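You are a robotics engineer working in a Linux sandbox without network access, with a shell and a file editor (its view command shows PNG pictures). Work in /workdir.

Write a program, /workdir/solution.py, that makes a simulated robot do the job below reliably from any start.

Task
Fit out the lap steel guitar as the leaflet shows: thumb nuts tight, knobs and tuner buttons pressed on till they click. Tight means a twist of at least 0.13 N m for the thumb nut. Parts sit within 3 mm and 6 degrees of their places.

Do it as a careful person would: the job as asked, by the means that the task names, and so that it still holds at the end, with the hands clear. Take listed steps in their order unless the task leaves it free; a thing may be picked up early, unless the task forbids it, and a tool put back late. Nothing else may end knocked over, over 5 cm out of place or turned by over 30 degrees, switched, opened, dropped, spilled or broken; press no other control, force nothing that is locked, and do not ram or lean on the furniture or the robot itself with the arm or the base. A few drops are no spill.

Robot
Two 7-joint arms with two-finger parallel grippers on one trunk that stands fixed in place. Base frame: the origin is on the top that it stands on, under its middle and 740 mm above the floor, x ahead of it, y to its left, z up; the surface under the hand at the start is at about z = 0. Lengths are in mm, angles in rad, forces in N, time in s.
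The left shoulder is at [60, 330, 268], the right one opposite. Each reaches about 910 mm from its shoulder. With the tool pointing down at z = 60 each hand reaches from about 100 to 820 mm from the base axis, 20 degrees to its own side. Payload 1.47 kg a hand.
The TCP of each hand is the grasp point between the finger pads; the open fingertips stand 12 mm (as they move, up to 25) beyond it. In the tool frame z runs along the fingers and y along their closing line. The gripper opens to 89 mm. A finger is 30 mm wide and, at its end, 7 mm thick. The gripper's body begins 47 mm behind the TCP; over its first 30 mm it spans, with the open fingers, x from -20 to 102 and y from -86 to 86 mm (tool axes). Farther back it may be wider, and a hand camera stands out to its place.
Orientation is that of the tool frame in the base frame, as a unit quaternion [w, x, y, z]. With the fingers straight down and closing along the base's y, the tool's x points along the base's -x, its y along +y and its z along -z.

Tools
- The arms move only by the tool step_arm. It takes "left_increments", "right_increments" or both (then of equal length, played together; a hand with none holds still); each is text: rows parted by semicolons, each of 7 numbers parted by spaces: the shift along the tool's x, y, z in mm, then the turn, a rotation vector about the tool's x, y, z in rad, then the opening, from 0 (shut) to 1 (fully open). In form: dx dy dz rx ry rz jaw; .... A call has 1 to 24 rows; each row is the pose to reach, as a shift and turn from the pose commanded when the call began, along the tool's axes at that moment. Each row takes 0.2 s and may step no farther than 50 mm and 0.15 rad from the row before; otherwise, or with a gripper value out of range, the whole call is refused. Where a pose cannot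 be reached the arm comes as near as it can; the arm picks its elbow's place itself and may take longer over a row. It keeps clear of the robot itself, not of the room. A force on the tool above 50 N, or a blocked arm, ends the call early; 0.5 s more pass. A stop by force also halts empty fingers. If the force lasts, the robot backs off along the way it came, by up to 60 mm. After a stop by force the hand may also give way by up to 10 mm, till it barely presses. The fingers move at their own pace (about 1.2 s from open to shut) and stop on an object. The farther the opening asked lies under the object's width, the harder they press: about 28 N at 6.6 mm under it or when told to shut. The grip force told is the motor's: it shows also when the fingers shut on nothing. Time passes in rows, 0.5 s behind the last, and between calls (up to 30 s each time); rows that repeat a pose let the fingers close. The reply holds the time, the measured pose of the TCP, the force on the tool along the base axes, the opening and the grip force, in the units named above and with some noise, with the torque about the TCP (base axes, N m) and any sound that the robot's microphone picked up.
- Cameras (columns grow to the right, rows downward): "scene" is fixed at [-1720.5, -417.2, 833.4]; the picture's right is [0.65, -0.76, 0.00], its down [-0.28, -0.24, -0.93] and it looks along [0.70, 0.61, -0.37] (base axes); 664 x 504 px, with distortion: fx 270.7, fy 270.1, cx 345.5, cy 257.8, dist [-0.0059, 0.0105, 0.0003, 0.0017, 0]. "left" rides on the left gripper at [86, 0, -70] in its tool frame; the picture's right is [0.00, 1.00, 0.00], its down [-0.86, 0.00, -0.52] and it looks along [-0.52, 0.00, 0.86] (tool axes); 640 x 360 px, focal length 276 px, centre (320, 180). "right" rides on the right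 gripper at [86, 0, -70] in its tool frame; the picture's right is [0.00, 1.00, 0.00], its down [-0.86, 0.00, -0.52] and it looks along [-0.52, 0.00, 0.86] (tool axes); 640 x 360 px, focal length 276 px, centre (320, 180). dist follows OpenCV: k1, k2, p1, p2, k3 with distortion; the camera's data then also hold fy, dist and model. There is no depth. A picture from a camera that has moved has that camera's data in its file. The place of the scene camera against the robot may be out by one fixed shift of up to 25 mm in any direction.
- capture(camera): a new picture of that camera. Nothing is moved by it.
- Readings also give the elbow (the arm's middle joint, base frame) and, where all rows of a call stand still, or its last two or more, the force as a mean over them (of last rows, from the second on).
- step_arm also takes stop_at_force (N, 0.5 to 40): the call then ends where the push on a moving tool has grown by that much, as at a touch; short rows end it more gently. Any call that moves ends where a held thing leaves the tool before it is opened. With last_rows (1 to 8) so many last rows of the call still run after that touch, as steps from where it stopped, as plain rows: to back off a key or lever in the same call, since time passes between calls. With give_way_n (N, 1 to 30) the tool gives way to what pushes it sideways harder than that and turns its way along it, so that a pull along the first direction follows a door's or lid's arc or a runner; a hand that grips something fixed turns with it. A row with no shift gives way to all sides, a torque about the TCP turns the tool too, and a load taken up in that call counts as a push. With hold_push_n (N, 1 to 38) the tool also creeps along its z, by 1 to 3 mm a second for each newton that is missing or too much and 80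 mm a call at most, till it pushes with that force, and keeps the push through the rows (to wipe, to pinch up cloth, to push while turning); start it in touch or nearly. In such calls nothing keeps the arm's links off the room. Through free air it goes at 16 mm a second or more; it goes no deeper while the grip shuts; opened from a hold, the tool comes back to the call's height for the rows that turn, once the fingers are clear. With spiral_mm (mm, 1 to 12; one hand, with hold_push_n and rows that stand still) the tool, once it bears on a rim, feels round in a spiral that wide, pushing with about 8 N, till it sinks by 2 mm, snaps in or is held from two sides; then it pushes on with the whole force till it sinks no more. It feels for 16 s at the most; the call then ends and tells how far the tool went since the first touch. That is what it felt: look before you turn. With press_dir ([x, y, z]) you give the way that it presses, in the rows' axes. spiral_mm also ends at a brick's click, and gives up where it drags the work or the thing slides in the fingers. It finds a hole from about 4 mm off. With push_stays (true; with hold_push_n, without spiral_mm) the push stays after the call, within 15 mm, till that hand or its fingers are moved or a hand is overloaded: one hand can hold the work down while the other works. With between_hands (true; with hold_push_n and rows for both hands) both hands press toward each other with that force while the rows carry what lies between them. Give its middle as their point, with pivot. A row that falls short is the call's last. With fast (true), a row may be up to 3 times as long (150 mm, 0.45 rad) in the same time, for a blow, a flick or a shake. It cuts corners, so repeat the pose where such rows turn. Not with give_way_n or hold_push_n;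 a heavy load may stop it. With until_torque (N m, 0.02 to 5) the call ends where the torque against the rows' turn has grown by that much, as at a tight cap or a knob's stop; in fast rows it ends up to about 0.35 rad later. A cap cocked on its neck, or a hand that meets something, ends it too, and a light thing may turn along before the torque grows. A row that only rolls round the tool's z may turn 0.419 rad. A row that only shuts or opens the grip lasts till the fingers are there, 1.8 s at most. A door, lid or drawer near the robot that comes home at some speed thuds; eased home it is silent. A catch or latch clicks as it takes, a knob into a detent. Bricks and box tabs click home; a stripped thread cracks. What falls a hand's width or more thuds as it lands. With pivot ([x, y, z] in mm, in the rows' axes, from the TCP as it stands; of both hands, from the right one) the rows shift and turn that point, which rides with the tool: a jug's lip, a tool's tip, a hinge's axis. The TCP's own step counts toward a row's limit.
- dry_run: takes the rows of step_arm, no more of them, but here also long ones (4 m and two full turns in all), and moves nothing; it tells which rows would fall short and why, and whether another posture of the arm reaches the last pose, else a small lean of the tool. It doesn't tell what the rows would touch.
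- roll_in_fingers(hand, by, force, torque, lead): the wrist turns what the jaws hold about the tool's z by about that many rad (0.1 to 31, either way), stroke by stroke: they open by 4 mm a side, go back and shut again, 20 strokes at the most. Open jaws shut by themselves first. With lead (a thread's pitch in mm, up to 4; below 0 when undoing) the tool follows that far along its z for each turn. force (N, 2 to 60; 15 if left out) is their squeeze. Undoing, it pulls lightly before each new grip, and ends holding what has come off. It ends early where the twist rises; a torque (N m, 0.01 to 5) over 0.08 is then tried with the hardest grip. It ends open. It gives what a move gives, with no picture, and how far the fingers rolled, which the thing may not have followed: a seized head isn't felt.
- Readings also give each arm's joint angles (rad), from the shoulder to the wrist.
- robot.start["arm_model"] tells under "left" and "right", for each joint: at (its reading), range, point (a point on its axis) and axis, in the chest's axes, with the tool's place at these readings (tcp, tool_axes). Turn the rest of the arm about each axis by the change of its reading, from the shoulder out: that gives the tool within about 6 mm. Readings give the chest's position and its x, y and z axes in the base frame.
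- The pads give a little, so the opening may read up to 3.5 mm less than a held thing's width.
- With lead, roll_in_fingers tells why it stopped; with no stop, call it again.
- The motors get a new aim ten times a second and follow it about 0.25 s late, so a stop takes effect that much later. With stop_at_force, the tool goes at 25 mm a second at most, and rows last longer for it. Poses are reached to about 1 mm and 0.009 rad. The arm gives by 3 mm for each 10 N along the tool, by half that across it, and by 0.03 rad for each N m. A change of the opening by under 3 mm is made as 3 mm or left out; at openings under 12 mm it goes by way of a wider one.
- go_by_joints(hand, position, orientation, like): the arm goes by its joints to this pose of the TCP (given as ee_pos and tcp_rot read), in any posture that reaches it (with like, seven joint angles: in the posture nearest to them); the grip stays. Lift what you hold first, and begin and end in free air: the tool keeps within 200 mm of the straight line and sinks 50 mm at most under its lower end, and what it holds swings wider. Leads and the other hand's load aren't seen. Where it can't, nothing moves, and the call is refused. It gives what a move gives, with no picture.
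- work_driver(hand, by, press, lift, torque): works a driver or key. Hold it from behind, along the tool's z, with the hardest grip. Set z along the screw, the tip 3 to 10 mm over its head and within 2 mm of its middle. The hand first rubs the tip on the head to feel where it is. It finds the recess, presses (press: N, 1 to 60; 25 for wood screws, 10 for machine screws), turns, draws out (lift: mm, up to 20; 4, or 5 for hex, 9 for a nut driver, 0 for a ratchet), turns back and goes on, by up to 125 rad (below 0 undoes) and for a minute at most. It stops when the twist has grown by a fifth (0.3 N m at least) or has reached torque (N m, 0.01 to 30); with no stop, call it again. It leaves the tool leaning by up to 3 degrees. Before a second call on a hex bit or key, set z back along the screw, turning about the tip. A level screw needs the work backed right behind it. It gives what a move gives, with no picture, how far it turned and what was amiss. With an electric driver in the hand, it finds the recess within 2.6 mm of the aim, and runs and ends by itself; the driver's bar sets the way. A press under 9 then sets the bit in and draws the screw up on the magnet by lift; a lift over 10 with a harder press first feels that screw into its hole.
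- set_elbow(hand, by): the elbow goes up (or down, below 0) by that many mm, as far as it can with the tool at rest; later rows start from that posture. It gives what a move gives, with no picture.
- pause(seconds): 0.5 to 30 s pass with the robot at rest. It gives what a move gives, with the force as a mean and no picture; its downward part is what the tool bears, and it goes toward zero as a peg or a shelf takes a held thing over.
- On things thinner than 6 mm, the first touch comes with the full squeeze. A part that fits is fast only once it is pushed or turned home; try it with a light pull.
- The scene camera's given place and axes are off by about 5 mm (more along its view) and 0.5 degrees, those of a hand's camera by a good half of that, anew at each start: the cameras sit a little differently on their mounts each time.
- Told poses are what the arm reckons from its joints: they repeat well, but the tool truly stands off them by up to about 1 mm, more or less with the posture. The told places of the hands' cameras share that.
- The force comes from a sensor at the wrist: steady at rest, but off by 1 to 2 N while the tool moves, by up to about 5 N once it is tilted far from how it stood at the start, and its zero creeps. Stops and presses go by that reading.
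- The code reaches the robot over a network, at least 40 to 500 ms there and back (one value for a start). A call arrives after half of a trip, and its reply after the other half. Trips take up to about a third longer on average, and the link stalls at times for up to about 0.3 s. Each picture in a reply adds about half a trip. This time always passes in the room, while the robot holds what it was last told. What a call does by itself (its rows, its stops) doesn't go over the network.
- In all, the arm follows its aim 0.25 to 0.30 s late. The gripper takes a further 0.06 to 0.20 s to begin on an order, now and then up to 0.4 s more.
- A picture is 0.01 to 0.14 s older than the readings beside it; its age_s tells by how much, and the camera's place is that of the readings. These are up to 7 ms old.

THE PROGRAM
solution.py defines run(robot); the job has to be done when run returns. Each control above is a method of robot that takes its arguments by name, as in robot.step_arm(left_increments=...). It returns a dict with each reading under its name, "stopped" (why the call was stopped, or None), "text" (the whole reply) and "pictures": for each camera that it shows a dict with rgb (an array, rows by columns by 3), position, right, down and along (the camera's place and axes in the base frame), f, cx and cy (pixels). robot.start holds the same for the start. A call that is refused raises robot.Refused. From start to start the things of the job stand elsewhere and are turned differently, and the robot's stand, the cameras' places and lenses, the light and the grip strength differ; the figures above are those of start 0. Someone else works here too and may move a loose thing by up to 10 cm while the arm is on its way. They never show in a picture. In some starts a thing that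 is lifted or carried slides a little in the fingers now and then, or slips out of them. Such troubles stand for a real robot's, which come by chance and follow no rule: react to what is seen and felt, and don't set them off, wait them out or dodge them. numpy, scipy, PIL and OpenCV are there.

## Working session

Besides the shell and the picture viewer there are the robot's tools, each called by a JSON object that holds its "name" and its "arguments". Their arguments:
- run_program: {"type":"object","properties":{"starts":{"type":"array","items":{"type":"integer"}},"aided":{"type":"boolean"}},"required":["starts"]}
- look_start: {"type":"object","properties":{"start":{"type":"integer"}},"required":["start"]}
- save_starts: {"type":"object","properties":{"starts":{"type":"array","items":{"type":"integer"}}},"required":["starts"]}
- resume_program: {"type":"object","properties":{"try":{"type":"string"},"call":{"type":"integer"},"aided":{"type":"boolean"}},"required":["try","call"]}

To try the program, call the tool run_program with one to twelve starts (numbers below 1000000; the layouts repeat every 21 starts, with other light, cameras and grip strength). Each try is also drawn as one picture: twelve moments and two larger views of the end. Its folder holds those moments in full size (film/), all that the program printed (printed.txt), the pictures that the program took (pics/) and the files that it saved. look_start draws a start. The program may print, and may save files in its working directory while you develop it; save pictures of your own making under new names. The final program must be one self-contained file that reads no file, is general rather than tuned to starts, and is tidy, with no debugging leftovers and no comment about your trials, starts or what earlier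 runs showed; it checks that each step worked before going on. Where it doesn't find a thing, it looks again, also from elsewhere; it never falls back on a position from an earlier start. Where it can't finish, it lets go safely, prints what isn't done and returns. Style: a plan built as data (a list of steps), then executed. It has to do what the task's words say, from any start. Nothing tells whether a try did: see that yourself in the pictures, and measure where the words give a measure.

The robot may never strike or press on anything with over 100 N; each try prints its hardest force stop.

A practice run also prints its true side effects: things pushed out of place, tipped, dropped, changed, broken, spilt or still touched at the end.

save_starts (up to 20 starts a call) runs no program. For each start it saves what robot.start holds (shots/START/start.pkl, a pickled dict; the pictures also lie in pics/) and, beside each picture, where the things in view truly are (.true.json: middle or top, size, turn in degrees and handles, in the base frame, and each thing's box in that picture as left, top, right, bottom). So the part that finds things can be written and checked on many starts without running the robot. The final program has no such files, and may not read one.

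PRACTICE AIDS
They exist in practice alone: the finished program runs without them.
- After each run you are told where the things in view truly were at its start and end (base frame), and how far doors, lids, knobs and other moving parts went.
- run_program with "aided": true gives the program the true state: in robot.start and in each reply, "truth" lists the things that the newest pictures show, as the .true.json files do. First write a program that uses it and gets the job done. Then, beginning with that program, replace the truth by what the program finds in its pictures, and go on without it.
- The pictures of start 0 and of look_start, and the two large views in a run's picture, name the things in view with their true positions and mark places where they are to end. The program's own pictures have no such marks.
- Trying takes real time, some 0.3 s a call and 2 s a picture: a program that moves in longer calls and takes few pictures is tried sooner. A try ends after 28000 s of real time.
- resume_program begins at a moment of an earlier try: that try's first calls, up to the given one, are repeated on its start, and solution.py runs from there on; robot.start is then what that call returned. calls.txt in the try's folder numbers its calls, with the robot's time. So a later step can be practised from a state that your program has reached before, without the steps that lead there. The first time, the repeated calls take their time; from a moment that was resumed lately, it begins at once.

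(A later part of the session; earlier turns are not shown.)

View /workdir/v/s4.png

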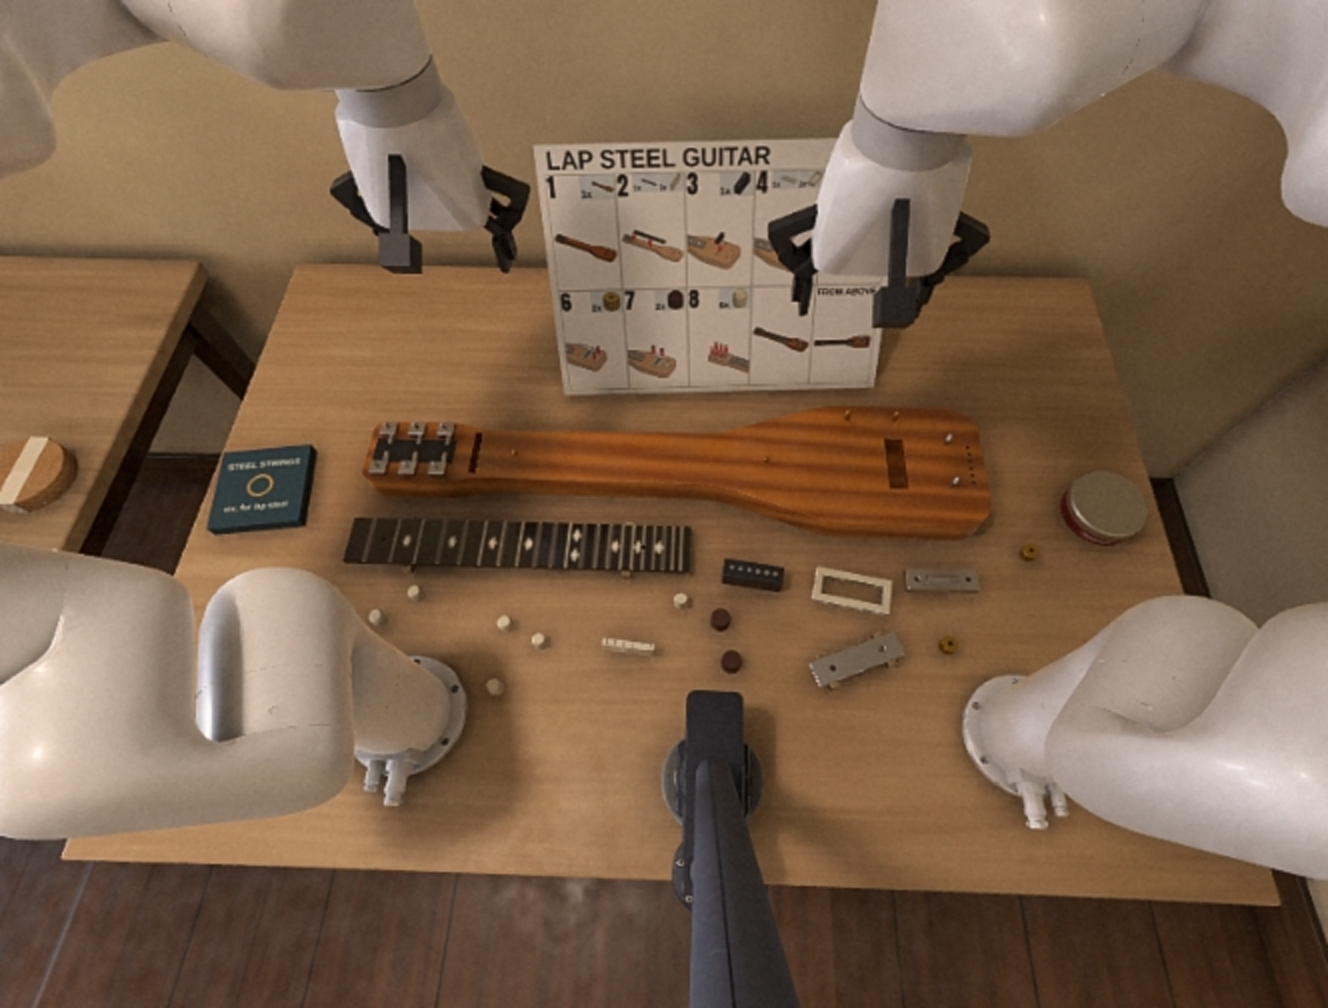

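View /workdir/v/s16.png

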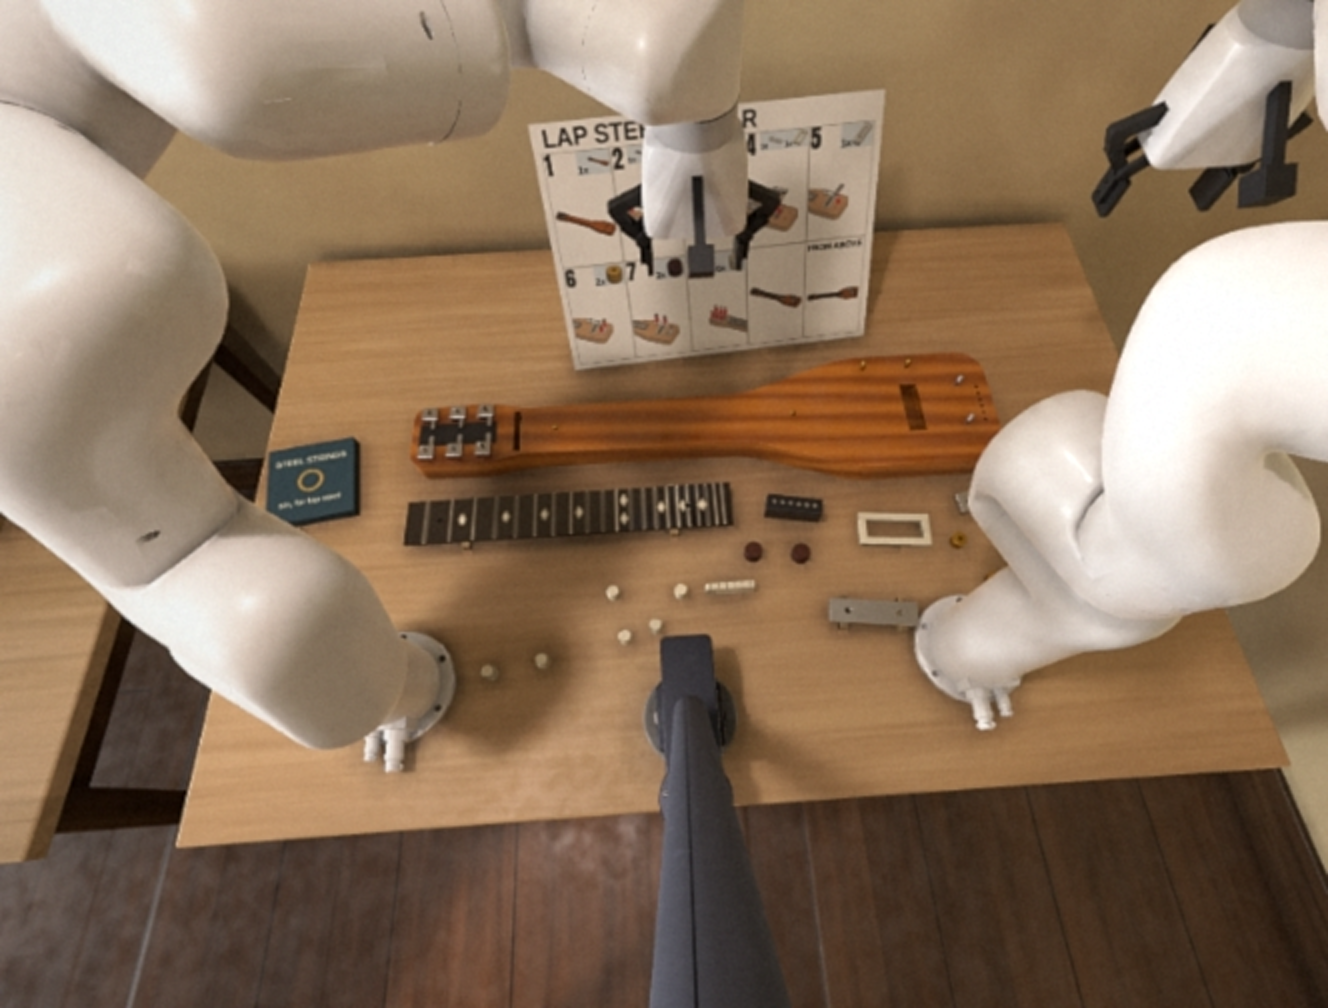

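```bash
cd /workdir; cat > lib0.py <<'EOF'
import numpy as np, cv2, json, pickle, math
from scipy.spatial.transform import Rotation as Rot

def quat_R(q): return Rot.from_quat([q[1],q[2],q[3],q[0]]).as_matrix()
def R_quat(R):
    q=Rot.from_matrix(R).as_quat(); return [float(q[3]),float(q[0]),float(q[1]),float(q[2])]
DOWN=np.diag([-1.,1.,-1.])
def Rz(a): return Rot.from_euler('z',a,degrees=True).as_matrix()
def Ry(a): return Rot.from_euler('y',a,degrees=True).as_matrix()
def Rx(a): return Rot.from_euler('x',a,degrees=True).as_matrix()
def ori(yaw=0,tilt=0): return Rz(yaw)@Ry(tilt)@DOWN

class Arm:
    def __init__(s,robot,side):
        s.robot,s.side=robot,side; s.r=robot.start; s.jaw=s.r[side+'_opening']/89
    def g(s,k): return np.array(s.r[s.side+'_'+k],float)
    @property
    def p(s): return s.g('ee_pos')
    @property
    def R(s): return quat_R(s.g('tcp_rot'))
    def rows(s,rows,**kw):
        t=';'.join(' '.join('%.4f'%v for v in r) for r in rows)
        s.r=s.robot.step_arm(**{s.side+'_increments':t},**kw); s.jaw=rows[-1][6]
        return s.r
    def move(s,p,R=None,jaw=None,step=40,hold=0,**kw):
        jaw=s.jaw if jaw is None else jaw
        while True:
            p0,R0=s.p,s.R
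            d=R0.T@(np.array(p,float)-p0); w=Rot.from_matrix(R0.T@(R0 if R is None else R)).as_rotvec()
            n=max(1,math.ceil(max(np.linalg.norm(d)/step,np.linalg.norm(w)/0.14)))
            m=min(n,24-hold)
            rows=[[*(d*i/n),*(w*i/n),jaw] for i in range(1,m+1)]
            rows+=[rows[-1]]*hold
            r=s.rows(rows,**kw)
            if m==n or r['stopped']: return r
    def snap(s,name=None):
        r=s.robot.capture(camera=s.side); pic=r['pictures'][s.side]
        if name:
            pickle.dump({'pic':pic,'truth':r.get('truth'),'p':s.p,'R':s.R},open(name+'.pkl','wb'))
            cv2.imwrite(name+'.png',pic['rgb'][:,:,::-1])
        return pic
EOF
cat > body.py <<'EOF'
def run(robot):
    L=Arm(robot,'left'); R=Arm(robot,'right')
    print(robot.start.get('truth'))
    R.move([300,-350,300],ori(0))
    r=L.move([330,153,300],ori(0)); print(r['text']); print(r.keys(), r['pictures'].keys())
    for i,(y,x,z,t) in enumerate([(153,430,200,-35),(280,500,215,-35),(153,500,215,-35),(30,500,215,-35),(30,470,120,-35),(153,470,120,-35),(280,470,120,-35)]):
        r=L.move([x,y,z],ori(0,t),hold=2); print(r['text'])
        L.snap('leaf%d'%i)
    L.move([330,250,300],ori(0))
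    for i,(y) in enumerate([350,200,50]):
        r=L.move([300,y,200],ori(0,31),hold=2); print(r['text'])
        L.snap('topL%d'%i)
    L.move([330,250,300],ori(0))
    for i,(y) in enumerate([-350,-200,-50]):
        r=R.move([300,y,200],ori(0,31),hold=2); print(r['text'])
        R.snap('topR%d'%i)
EOF
cat lib0.py body.py > solution.py
```

```text
(no output)
```

{"name": "run_program", "arguments": {"starts": [0], "aided": true}}

```text
start 0: the program ran to its end; ended at 44 s after 30 calls; force stops 0; side effects: none; picture: runs/003_start0/film.png
truly, at the start (base frame, mm): fretboard middle [260.0, 235.0, 15.0], turned -90.0 degrees; pickup middle [246.0, -41.0, 15.0], turned -8.0 degrees; pickup surround middle [226.0, -165.0, 5.0], turned 6.0 degrees; control plate middle [118.0, -142.0, 14.0], turned -66.0 degrees; bridge middle [259.0, -269.0, 9.0], turned 1.0 degrees; lap steel body middle [372.0, 55.0, 30.0], turned -90.0 degrees; leaflet middle [597.0, 153.0, 133.0], turned -89.0 degrees; long batten rest middle [260.0, 235.0, 6.0], turned -90.0 degrees; tin of wax middle [330.0, -470.0, 16.0], turned -90.0 degrees; short batten rest middle [118.0, -142.0, 6.0], turned -66.0 degrees
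truly, at the end (base frame, mm): fretboard middle [260.0, 235.0, 15.0], turned -90.0 degrees; bone nut bar middle [128.0, 49.0, 12.0], turned 18.0 degrees; pickup middle [246.0, -41.0, 15.0], turned -8.0 degrees; pickup surround middle [226.0, -165.0, 5.0], turned 6.0 degrees; control plate middle [118.0, -142.0, 14.0], turned -66.0 degrees; bridge middle [259.0, -269.0, 9.0], turned 1.0 degrees; thumb nut middle [212.0, -254.0, 7.0], turned -86.0 degrees; thumb nut middle [213.0, -318.0, 7.0], turned -128.0 degrees; control knob middle [172.0, 26.0, 9.0], turned -95.0 degrees; control knob middle [164.0, -33.0, 9.0], turned -111.0 degrees; tuner button middle [137.0, 286.0, 10.0], turned -89.0 degrees; tuner button middle [155.0, 349.0, 10.0], turned -77.0 degrees; tuner button middle [96.0, 159.0, 10.0], turned -121.0 degrees; tuner button middle [109.0, 109.0, 10.0], turned -88.0 degrees; tuner button middle [193.0, 185.0, 10.0], turned -96.0 degrees; tuner button middle [178.0, 85.0, 10.0], turned -54.0 degrees
_ee_pos: [330.0, 249.9, 300.1]
left_tcp_rot: [0.0, -0.001, 1.0, 0.0]
left_wrist_force: [0.1, 0.0, -0.1]
left_mean force: [0.07, -0.02, 0.01]
left_ft_torque: [0.01, 0.02, 0.0]
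left_opening: 88.8
left_grip_force: 0.1
left_joint angles: [0.979, -0.801, -0.478, 2.409, -0.339, 1.48, -2.475]
left_elbow: [-19.0, 491.0, 504.9]
right_ee_pos: [299.9, -350.8, 200.2]
right_tcp_rot: [-0.269, 0.0, 0.963, -0.002]
right_wrist_force: [-0.2, 0.5, 0.0]
right_mean force: [0.01, 0.35, -0.36]
right_ft_torque: [-0.06, -0.03, 0.03]
right_opening: 88.8
right_grip_force: 0.0
right_joint angles: [1.278, -0.766, -1.131, 2.363, -0.447, 1.735, -2.616]
right_elbow: [51.1, -523.0, 495.0]
right joints allow a turn about the tool's z of: [6.109, -1.396]
chest position: [-0.2, 0.1, 267.9]
chest axes: [[1.0, 0.0, 0.0], [0.0, 1.0, 0.0], [0.0, 0.0, 1.0]]
time: 40.8
left_ee_pos: [330.1, 249.8, 300.3]
left_tcp_rot: [0.0, 0.0, 1.0, 0.0]
left_wrist_force: [0.2, 0.0, -0.1]
left_mean force: [0.06, 0.0, -0.04]
left_ft_torque: [0.0, 0.03, 0.0]
left_opening: 88.8
left_grip_force: 0.0
left_joint angles: [0.979, -0.801, -0.478, 2.409, -0.339, 1.48, -2.475]
left_elbow: [-19.0, 491.0, 504.9]
right_ee_pos: [299.8, -199.6, 200.0]
right_tcp_rot: [-0.27, 0.001, 0.963, 0.0]
right_wrist_force: [-0.2, 0.3, 0.1]
right_mean force: [-0.22, 0.95, 0.12]
right_ft_torque: [-0.04, -0.03, 0.03]
right_opening: 88.8
right_grip_force: 0.1
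right_joint angles: [1.621, -0.557, -1.145, 2.334, -0.178, 1.529, -2.431]
right_elbow: [114.9, -464.1, 528.0]
right joints allow a turn about the tool's z of: [5.76, -1.571]
chest position: [-0.2, 0.1, 267.9]
chest axes: [[1.0, 0.0, 0.0], [0.0, 1.0, 0.0], [0.0, 0.0, 1.0]]
time: 43.5
left_ee_pos: [330.1, 249.8, 300.4]
left_tcp_rot: [0.0, 0.0, 1.0, 0.0]
left_wrist_force: [0.1, -0.1, -0.1]
left_mean force: [0.0, -0.07, -0.01]
left_ft_torque: [0.01, 0.01, 0.0]
left_opening: 88.8
left_grip_force: 0.0
left_joint angles: [0.979, -0.801, -0.478, 2.409, -0.339, 1.48, -2.475]
left_elbow: [-19.0, 491.0, 504.9]
right_ee_pos: [299.0, -49.9, 200.7]
right_tcp_rot: [-0.266, -0.002, 0.964, 0.0]
right_wrist_force: [-0.5, 0.0, 0.0]
right_mean force: [-0.2, 0.73, 0.14]
right_ft_torque: [0.0, -0.07, 0.0]
right_opening: 88.8
right_grip_force: 0.0
right_joint angles: [2.36, -0.255, -1.62, 2.11, 0.119, 1.412, -2.398]
right_elbow: [151.1, -346.9, 551.0]
right joints allow a turn about the tool's z of: [5.585, -1.745]
chest position: [-0.2, 0.1, 267.9]
chest axes: [[1.0, 0.0, 0.0], [0.0, 1.0, 0.0], [0.0, 0.0, 1.0]]
```

```bash
cd /workdir; ls runs/003_start0 runs/003_start0/*/ | head -120; cat runs/003_start0/calls.txt | cut -c1-200| head -8; grep -n "dict_keys" runs/003_start0/printed.txt; python3 -c "
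import cv2,numpy as np
d='runs/003_start0/'
a=[cv2.imread(d+f'leaf{i}.png')[::-1,::-1] for i in [1,2,3,6,5,4]]
cv2.imwrite('v/a.png',np.vstack([np.hstack(a[:3]),np.hstack(a[3:])]))
a=[cv2.imread(d+f'top{i}.png')[::-1,::-1] for i in ['L0','L1','L2','R2','R1','R0']]
cv2.imwrite('v/b.png',np.vstack([np.hstack(a[:3]),np.hstack(a[3:])]))
"
```

```text
runs/003_start0:
calls.txt
film
film.png
leaf0.pkl
leaf0.png
leaf1.pkl
leaf1.png
leaf2.pkl
leaf2.png
leaf3.pkl
leaf3.png
leaf4.pkl
leaf4.png
leaf5.pkl
leaf5.png
leaf6.pkl
leaf6.png
pics
printed.txt
solution.py
topL0.pkl
topL0.png
topL1.pkl
topL1.png
topL2.pkl
topL2.png
topR0.pkl
topR0.png
topR1.pkl
topR1.png
topR2.pkl
topR2.png

runs/003_start0/film/:
00_0s.png
01_5s.png
02_11s.png
03_11s.png
04_16s.png
05_21s.png
06_28s.png
07_33s.png
08_39s.png
09_39s.png
10_44s.png
11_44s.png

runs/003_start0/pics/:
000_left.json
000_left.png
000_right.json
000_right.png
000_scene.json
000_scene.png
005_left.json
005_left.png
007_left.json
007_left.png
010_left.json
010_left.png
012_left.json
012_left.png
015_left.json
015_left.png
017_left.json
017_left.png
020_left.json
020_left.png
024_left.json
024_left.png
026_left.json
026_left.png
029_left.json
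029_left.png
032_right.json
032_right.png
035_right.json
035_right.png
037_right.json
037_right.png
1 1.7 s step_arm
2 3.0 s step_arm
3 5.3 s step_arm
4 5.7 s capture
5 8.0 s step_arm
6 8.4 s capture
7 10.7 s step_arm
8 11.1 s capture
22:dict_keys(['stopped', 'text', 'time', 'left_ee_pos', 'left_tcp_rot', 'left_wrist_force', 'left_ft_torque', 'left_opening', 'left_grip_force', 'left_joint angles', 'left_elbow', 'right_ee_pos', 'right_tcp_rot', 'right_wrist_force', 'right_ft_torque', 'right_opening', 'right_grip_force', 'right_joint angles', 'right_elbow', "left joints allow a turn about the tool's z of", 'chest position', 'chest axes', 'truth', 'pictures']) dict_keys([])
```

View /workdir/v/a.png

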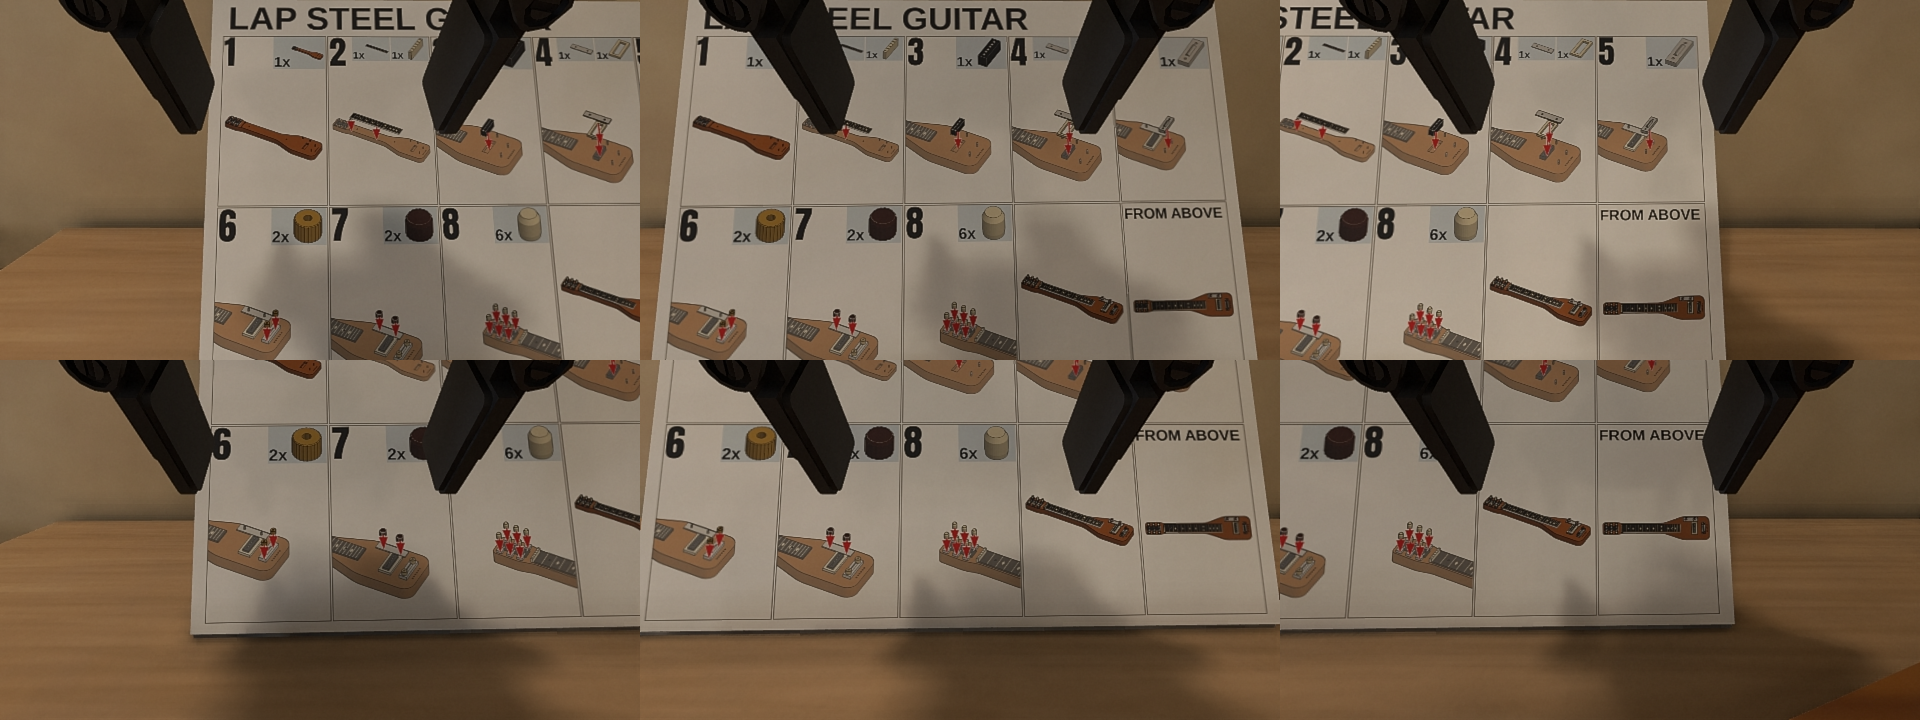

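View /workdir/v/b.png

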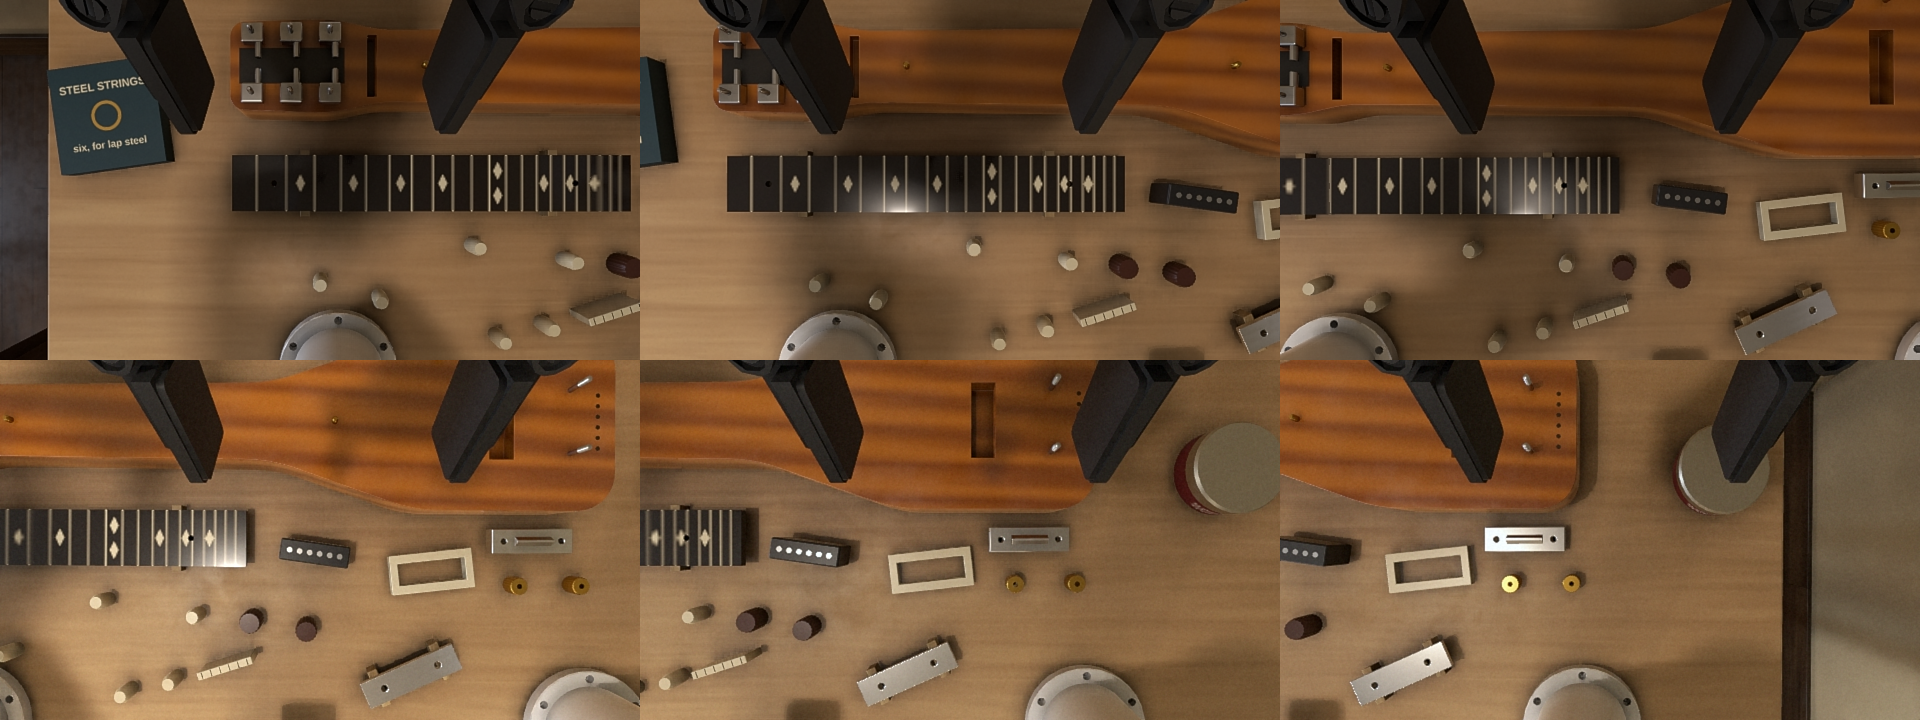

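View /workdir/runs/003_start0/film.png

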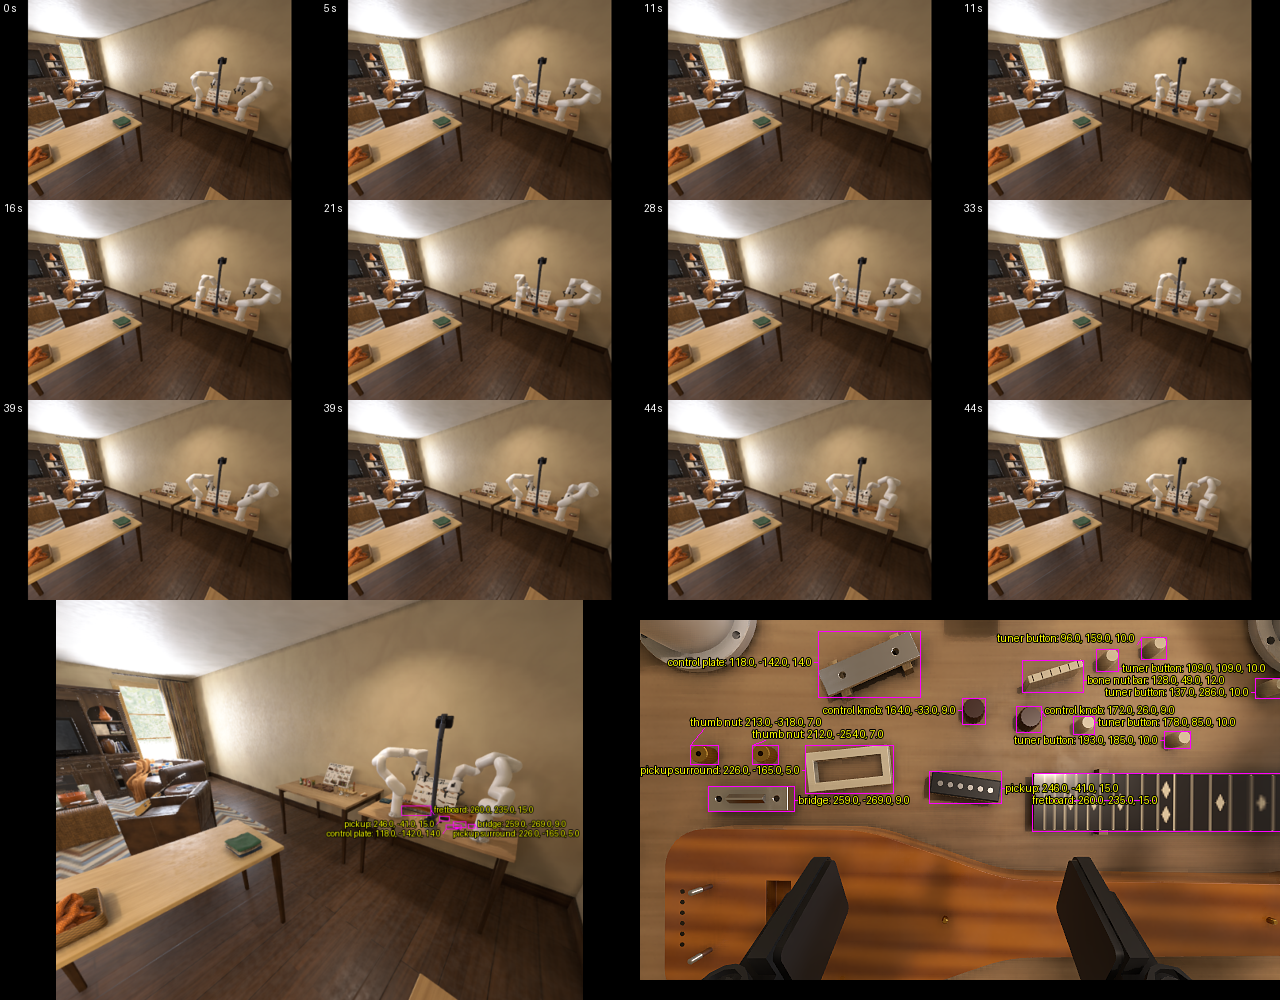

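```bash
cd /workdir; cat > body.py <<'EOF'
CAM=np.array([86.,0,-70]); 
def look(a,target,dist,yaw=0,tilt=0,name=None,lift=None):
    R=ori(yaw,tilt); al=R@np.array([-0.518,0,0.855])
    c=np.array(target,float)-al*dist
    p=c-R@CAM
    r=a.move(p,R,hold=3)
    print(name,p.round(1),a.p,r['stopped'])
    a.snap(name)
def run(robot):
    L=Arm(robot,'left'); R=Arm(robot,'right')
    R.move([300,-350,300],ori(0))
    L.move([330,153,300],ori(0))
    for i,(y,x,z) in enumerate([(-10,530,100),(70,530,100),(70,580,190),(-10,580,190),(230,580,190)]):
        r=L.move([x,y,z],ori(0,-28),hold=2); print(r['stopped'])
        L.snap('leaf%d'%i)
    L.move([400,250,200],ori(0))
    for i,y in enumerate([385,300,260,0]):
        for j,(yaw,tilt) in enumerate([(0,0),(0,31),(50,0),(-50,0),(0,-20)]):
            look(L,[372,y,45],160 if tilt>=0 else 190,yaw,tilt,'bodyL%d_%d'%(i,j))
    L.move([300,250,150],ori(0))
    for i,t in enumerate([[128,49,12],[193,185,10],[172,26,9],[260,390,18],[260,90,18]]):
        for j,(yaw,tilt) in enumerate([(0,0),(0,31),(60,0),(-60,0)]):
            look(L,t,160,yaw,tilt,'partL%d_%d'%(i,j))
    L.move([330,350,300],ori(0))
    R.move([400,-250,200],ori(0))
    for i,t in enumerate([[372,-200,45],[372,-280,45],[430,-170,45]]):
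        for j,(yaw,tilt) in enumerate([(0,0),(0,31),(50,0),(-50,0),(0,-20)]):
            look(R,t,160 if tilt>=0 else 190,yaw,tilt,'bodyR%d_%d'%(i,j))
    R.move([300,-250,150],ori(0))
    for i,t in enumerate([[246,-41,15],[226,-165,5],[259,-269,9],[212,-254,7],[118,-142,14]]):
        for j,(yaw,tilt) in enumerate([(0,0),(0,31),(60,0),(-60,0)]):
            look(R,t,160,yaw,tilt,'partR%d_%d'%(i,j))
    R.move([300,-250,250],ori(0))
EOF
cat lib0.py body.py > solution.py
```

```text
(no output)
```

{"name": "run_program", "arguments": {"starts": [0], "aided": true}}

```text
start 0: the program ran to its end; ended at 296 s after 168 calls; force stops 0; side effects: none; picture: runs/004_start0/film.png
truly, at the start (base frame, mm): fretboard middle [260.0, 235.0, 15.0], turned -90.0 degrees; pickup middle [246.0, -41.0, 15.0], turned -8.0 degrees; pickup surround middle [226.0, -165.0, 5.0], turned 6.0 degrees; control plate middle [118.0, -142.0, 14.0], turned -66.0 degrees; bridge middle [259.0, -269.0, 9.0], turned 1.0 degrees; lap steel body middle [372.0, 55.0, 30.0], turned -90.0 degrees; leaflet middle [597.0, 153.0, 133.0], turned -89.0 degrees; long batten rest middle [260.0, 235.0, 6.0], turned -90.0 degrees; tin of wax middle [330.0, -470.0, 16.0], turned -90.0 degrees; short batten rest middle [118.0, -142.0, 6.0], turned -66.0 degrees
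truly, at the end (base frame, mm): fretboard middle [260.0, 235.0, 15.0], turned -90.0 degrees; bone nut bar middle [128.0, 49.0, 12.0], turned 18.0 degrees; pickup middle [276.0, -35.0, 15.0], turned -10.0 degrees; pickup surround middle [226.0, -165.0, 5.0], turned 6.0 degrees; control plate middle [118.0, -142.0, 14.0], turned -66.0 degrees; bridge middle [259.0, -269.0, 9.0], turned 1.0 degrees; thumb nut middle [212.0, -254.0, 7.0], turned -86.0 degrees; thumb nut middle [213.0, -318.0, 7.0], turned -128.0 degrees; control knob middle [172.0, 26.0, 9.0], turned -95.0 degrees; control knob middle [164.0, -33.0, 9.0], turned -111.0 degrees; tuner button middle [109.0, 109.0, 10.0], turned -88.0 degrees; tuner button middle [178.0, 85.0, 10.0], turned -54.0 degrees; tin of wax middle [330.0, -470.0, 16.0], turned -90.0 degrees; short batten rest middle [118.0, -142.0, 6.0], turned -66.0 degrees; long batten rest middle [260.0, 235.0, 6.0], turned -90.0 degrees; lap steel body middle [372.0, 55.0, 30.0], turned -90.0 degrees
 [263.1 390.   84.8] [262.6 390.9  84.2] None
partL3_1 [297.1 390.   73.7] [297.4 389.6  73.8] None
partL3_2 [261.6 392.7  84.8] [261.9 392.7  85.4] None
partL3_3 [261.6 387.3  84.8] [261.8 387.7  85. ] None
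partL4_0 [263.1  90.   84.8] [263.3  90.1  83. ] None
partL4_1 [297.1  90.   73.7] [296.5  90.3  73.5] None
partL4_2 [261.6  92.7  84.8] [262.6  92.5  84.4] None
partL4_3 [261.6  87.3  84.8] [261.3  87.3  85.4] None
bodyR0_0 [ 375.1 -200.   111.8] [ 375.3 -200.1  111.7] None
bodyR0_1 [ 409.1 -200.   100.7] [ 409.3 -199.1  100.5] None
bodyR0_2 [ 374.  -197.6  111.8] [ 373.7 -197.6  112.4] None
bodyR0_3 [ 374.  -202.4  111.8] [ 373.6 -202.5  111. ] None
bodyR0_4 [ 328.7 -200.   127.6] [ 329.5 -199.8  128.2] None
bodyR1_0 [ 375.1 -280.   111.8] [ 374.2 -280.7  111.9] None
bodyR1_1 [ 409.1 -280.   100.7] [ 409.2 -279.5   99.9] None
bodyR1_2 [ 374.  -277.6  111.8] [ 374.1 -277.5  112.1] None
bodyR1_3 [ 374.  -282.4  111.8] [ 374.7 -282.2  112. ] None
bodyR1_4 [ 328.7 -280.   127.6] [ 328.6 -280.4  127.4] None
bodyR2_0 [ 433.1 -170.   111.8] [ 433.  -170.2  111.8] None
bodyR2_1 [ 467.1 -170.   100.7] [ 466.8 -169.9  100.5] None
bodyR2_2 [ 432.  -167.6  111.8] [ 432.4 -167.7  111.7] None
bodyR2_3 [ 432.  -172.4  111.8] [ 431.4 -172.5  111.5] None
bodyR2_4 [ 386.7 -170.   127.6] [ 387.6 -169.3  128.5] None
partR0_0 [249.1 -41.   81.8] [248.7 -40.9  82.7] None
partR0_1 [283.1 -41.   70.7] [283.6 -41.1  70.4] None
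partR0_2 [247.6 -38.3  81.8] [247.1 -38.4  81.2] None
partR0_3 [247.6 -43.7  81.8] [247.6 -43.8  81.7] None
partR1_0 [ 229.1 -165.    71.8] [ 229.2 -164.5   72.8] None
partR1_1 [ 263.1 -165.    60.7] [ 262.7 -165.2   60.1] None
partR1_2 [ 227.6 -162.3   71.8] [ 228.2 -162.4   71.8] None
partR1_3 [ 227.6 -167.7   71.8] [ 226.9 -167.7   72.1] None
partR2_0 [ 262.1 -269.    75.8] [ 261.4 -268.9   75.2] None
partR2_1 [ 296.1 -269.    64.7] [ 296.5 -269.5   64.9] None
partR2_2 [ 260.6 -266.3   75.8] [ 260.8 -265.9   75.7] None
partR2_3 [ 260.6 -271.7   75.8] [ 260.9 -271.6   75.8] None
partR3_0 [ 215.1 -254.    73.8] [ 215.2 -254.2   73.5] None
partR3_1 [ 249.1 -254.    62.7] [ 248.5 -254.    62.7] None
partR3_2 [ 213.6 -251.3   73.8] [ 214.6 -251.8   74.1] None
partR3_3 [ 213.6 -256.7   73.8] [ 214.2 -251.9   74.1] None
partR4_0 [ 121.1 -142.    80.8] [ 214.2 -251.8   74.1] None
partR4_1 [ 155.1 -142.    69.7] [ 214.2 -251.8   74.1] None
partR4_2 [ 119.6 -139.3   80.8] [ 214.2 -251.8   74.1] None
partR4_3 [ 119.6 -144.7   80.8] [ 214.2 -251.8   74.1] None
```

```bash
cd /workdir; tail -22 runs/004_start0/calls.txt; head -50 runs/004_start0/printed.txt; cat > mont.py <<'EOF'
import cv2,numpy as np,sys
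def mont(files,out,cols=3,scale=1,crop=None,flip=True):
    a=[]
    for f in files:
        im=cv2.imread(f)
        if crop: im=im[crop[1]:crop[3],crop[0]:crop[2]]
        if flip: im=np.ascontiguousarray(im[::-1,::-1])
        im=cv2.resize(im,None,fx=scale,fy=scale,interpolation=cv2.INTER_CUBIC)
        cv2.putText(im,f.split('/')[-1][:-4],(3,im.shape[0]-5),0,0.5,(0,255,255),1)
        a.append(im)
    while len(a)%cols: a.append(np.zeros_like(a[0]))
    cv2.imwrite(out,np.vstack([np.hstack(a[i:i+cols]) for i in range(0,len(a),cols)]))
EOF
python3 -c "
from mont import *
d='runs/004_start0/'
mont([d+f'leaf{i}.png' for i in range(4)],'v/a.png',2,2.5,(140,20,500,300))
mont([d+f'partR{i}_{j}.png' for i in range(4) for j in range(3)],'v/b.png',3,1)
"
```

```text
147 264.9 s capture
148 268.4 s step_arm
149 268.8 s capture
150 273.5 s step_arm
151 273.9 s capture
152 277.2 s step_arm
153 277.6 s capture
154 280.1 s step_arm
155 280.5 s capture
156 284.0 s step_arm
157 284.4 s capture
158 286.0 s step_arm
159 286.3 s capture
160 287.6 s step_arm
161 288.0 s capture
162 289.4 s step_arm
163 289.8 s capture
164 291.1 s step_arm
165 291.4 s capture
166 292.7 s step_arm
167 293.1 s capture
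168 295.7 s step_arm
None
None
None
None
None
bodyL0_0 [375.1 385.  111.8] [374.5 385.4 112. ] None
bodyL0_1 [409.1 385.  100.7] [409.4 385.  100.5] None
bodyL0_2 [374.  387.4 111.8] [374.2 387.  111.7] None
bodyL0_3 [374.  382.6 111.8] [374.1 381.9 112.7] None
bodyL0_4 [328.7 385.  127.6] [328.4 384.5 127.3] None
bodyL1_0 [375.1 300.  111.8] [375.4 300.3 112.2] None
bodyL1_1 [409.1 300.  100.7] [408.6 299.7 100.4] None
bodyL1_2 [374.  302.4 111.8] [373.6 302.5 111.9] None
bodyL1_3 [374.  297.6 111.8] [374.4 297.8 111.2] None
bodyL1_4 [328.7 300.  127.6] [328.9 299.2 127.8] None
bodyL2_0 [375.1 260.  111.8] [374.7 260.5 111.8] None
bodyL2_1 [409.1 260.  100.7] [409.1 259.7 100.8] None
bodyL2_2 [374.  262.4 111.8] [373.9 262.5 111.8] None
bodyL2_3 [374.  257.6 111.8] [373.9 258.1 111.5] None
bodyL2_4 [328.7 260.  127.6] [329.3 260.1 127.6] None
bodyL3_0 [375.1   0.  111.8] [374.9  -0.6 112. ] None
bodyL3_1 [409.1   0.  100.7] [408.6   0.6 100.7] None
bodyL3_2 [374.    2.4 111.8] [374.1   2.4 111.5] None
bodyL3_3 [374.   -2.4 111.8] [373.9  -2.6 112.4] None
bodyL3_4 [328.7   0.  127.6] [328.7  -0.5 126.8] None
partL0_0 [131.1  49.   78.8] [132.3  49.2  78.5] None
partL0_1 [165.1  49.   67.7] [164.9  48.6  67.8] None
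partL0_2 [129.6  51.7  78.8] [128.9  51.9  78.3] None
partL0_3 [129.6  46.3  78.8] [130.   46.8  78.4] None
partL1_0 [196.1 185.   76.8] [196.3 184.7  77.6] None
partL1_1 [230.1 185.   65.7] [229.9 185.2  65.4] None
partL1_2 [194.6 187.7  76.8] [194.4 187.5  76.8] None
partL1_3 [194.6 182.3  76.8] [194.7 182.3  76.7] None
partL2_0 [175.1  26.   75.8] [175.3  25.6  76.1] None
partL2_1 [209.1  26.   64.7] [209.   26.8  64.7] None
partL2_2 [173.6  28.7  75.8] [173.7  28.8  76. ] None
partL2_3 [173.6  23.3  75.8] [173.4  22.2  75.7] None
partL3_0 [263.1 390.   84.8] [262.6 390.9  84.2] None
partL3_1 [297.1 390.   73.7] [297.4 389.6  73.8] None
partL3_2 [261.6 392.7  84.8] [261.9 392.7  85.4] None
partL3_3 [261.6 387.3  84.8] [261.8 387.7  85. ] None
partL4_0 [263.1  90.   84.8] [263.3  90.1  83. ] None
partL4_1 [297.1  90.   73.7] [296.5  90.3  73.5] None
partL4_2 [261.6  92.7  84.8] [262.6  92.5  84.4] None
partL4_3 [261.6  87.3  84.8] [261.3  87.3  85.4] None
bodyR0_0 [ 375.1 -200.   111.8] [ 375.3 -200.1  111.7] None
bodyR0_1 [ 409.1 -200.   100.7] [ 409.3 -199.1  100.5] None
bodyR0_2 [ 374.  -197.6  111.8] [ 373.7 -197.6  112.4] None
bodyR0_3 [ 374.  -202.4  111.8] [ 373.6 -202.5  111. ] None
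bodyR0_4 [ 328.7 -200.   127.6] [ 329.5 -199.8  128.2] None
```

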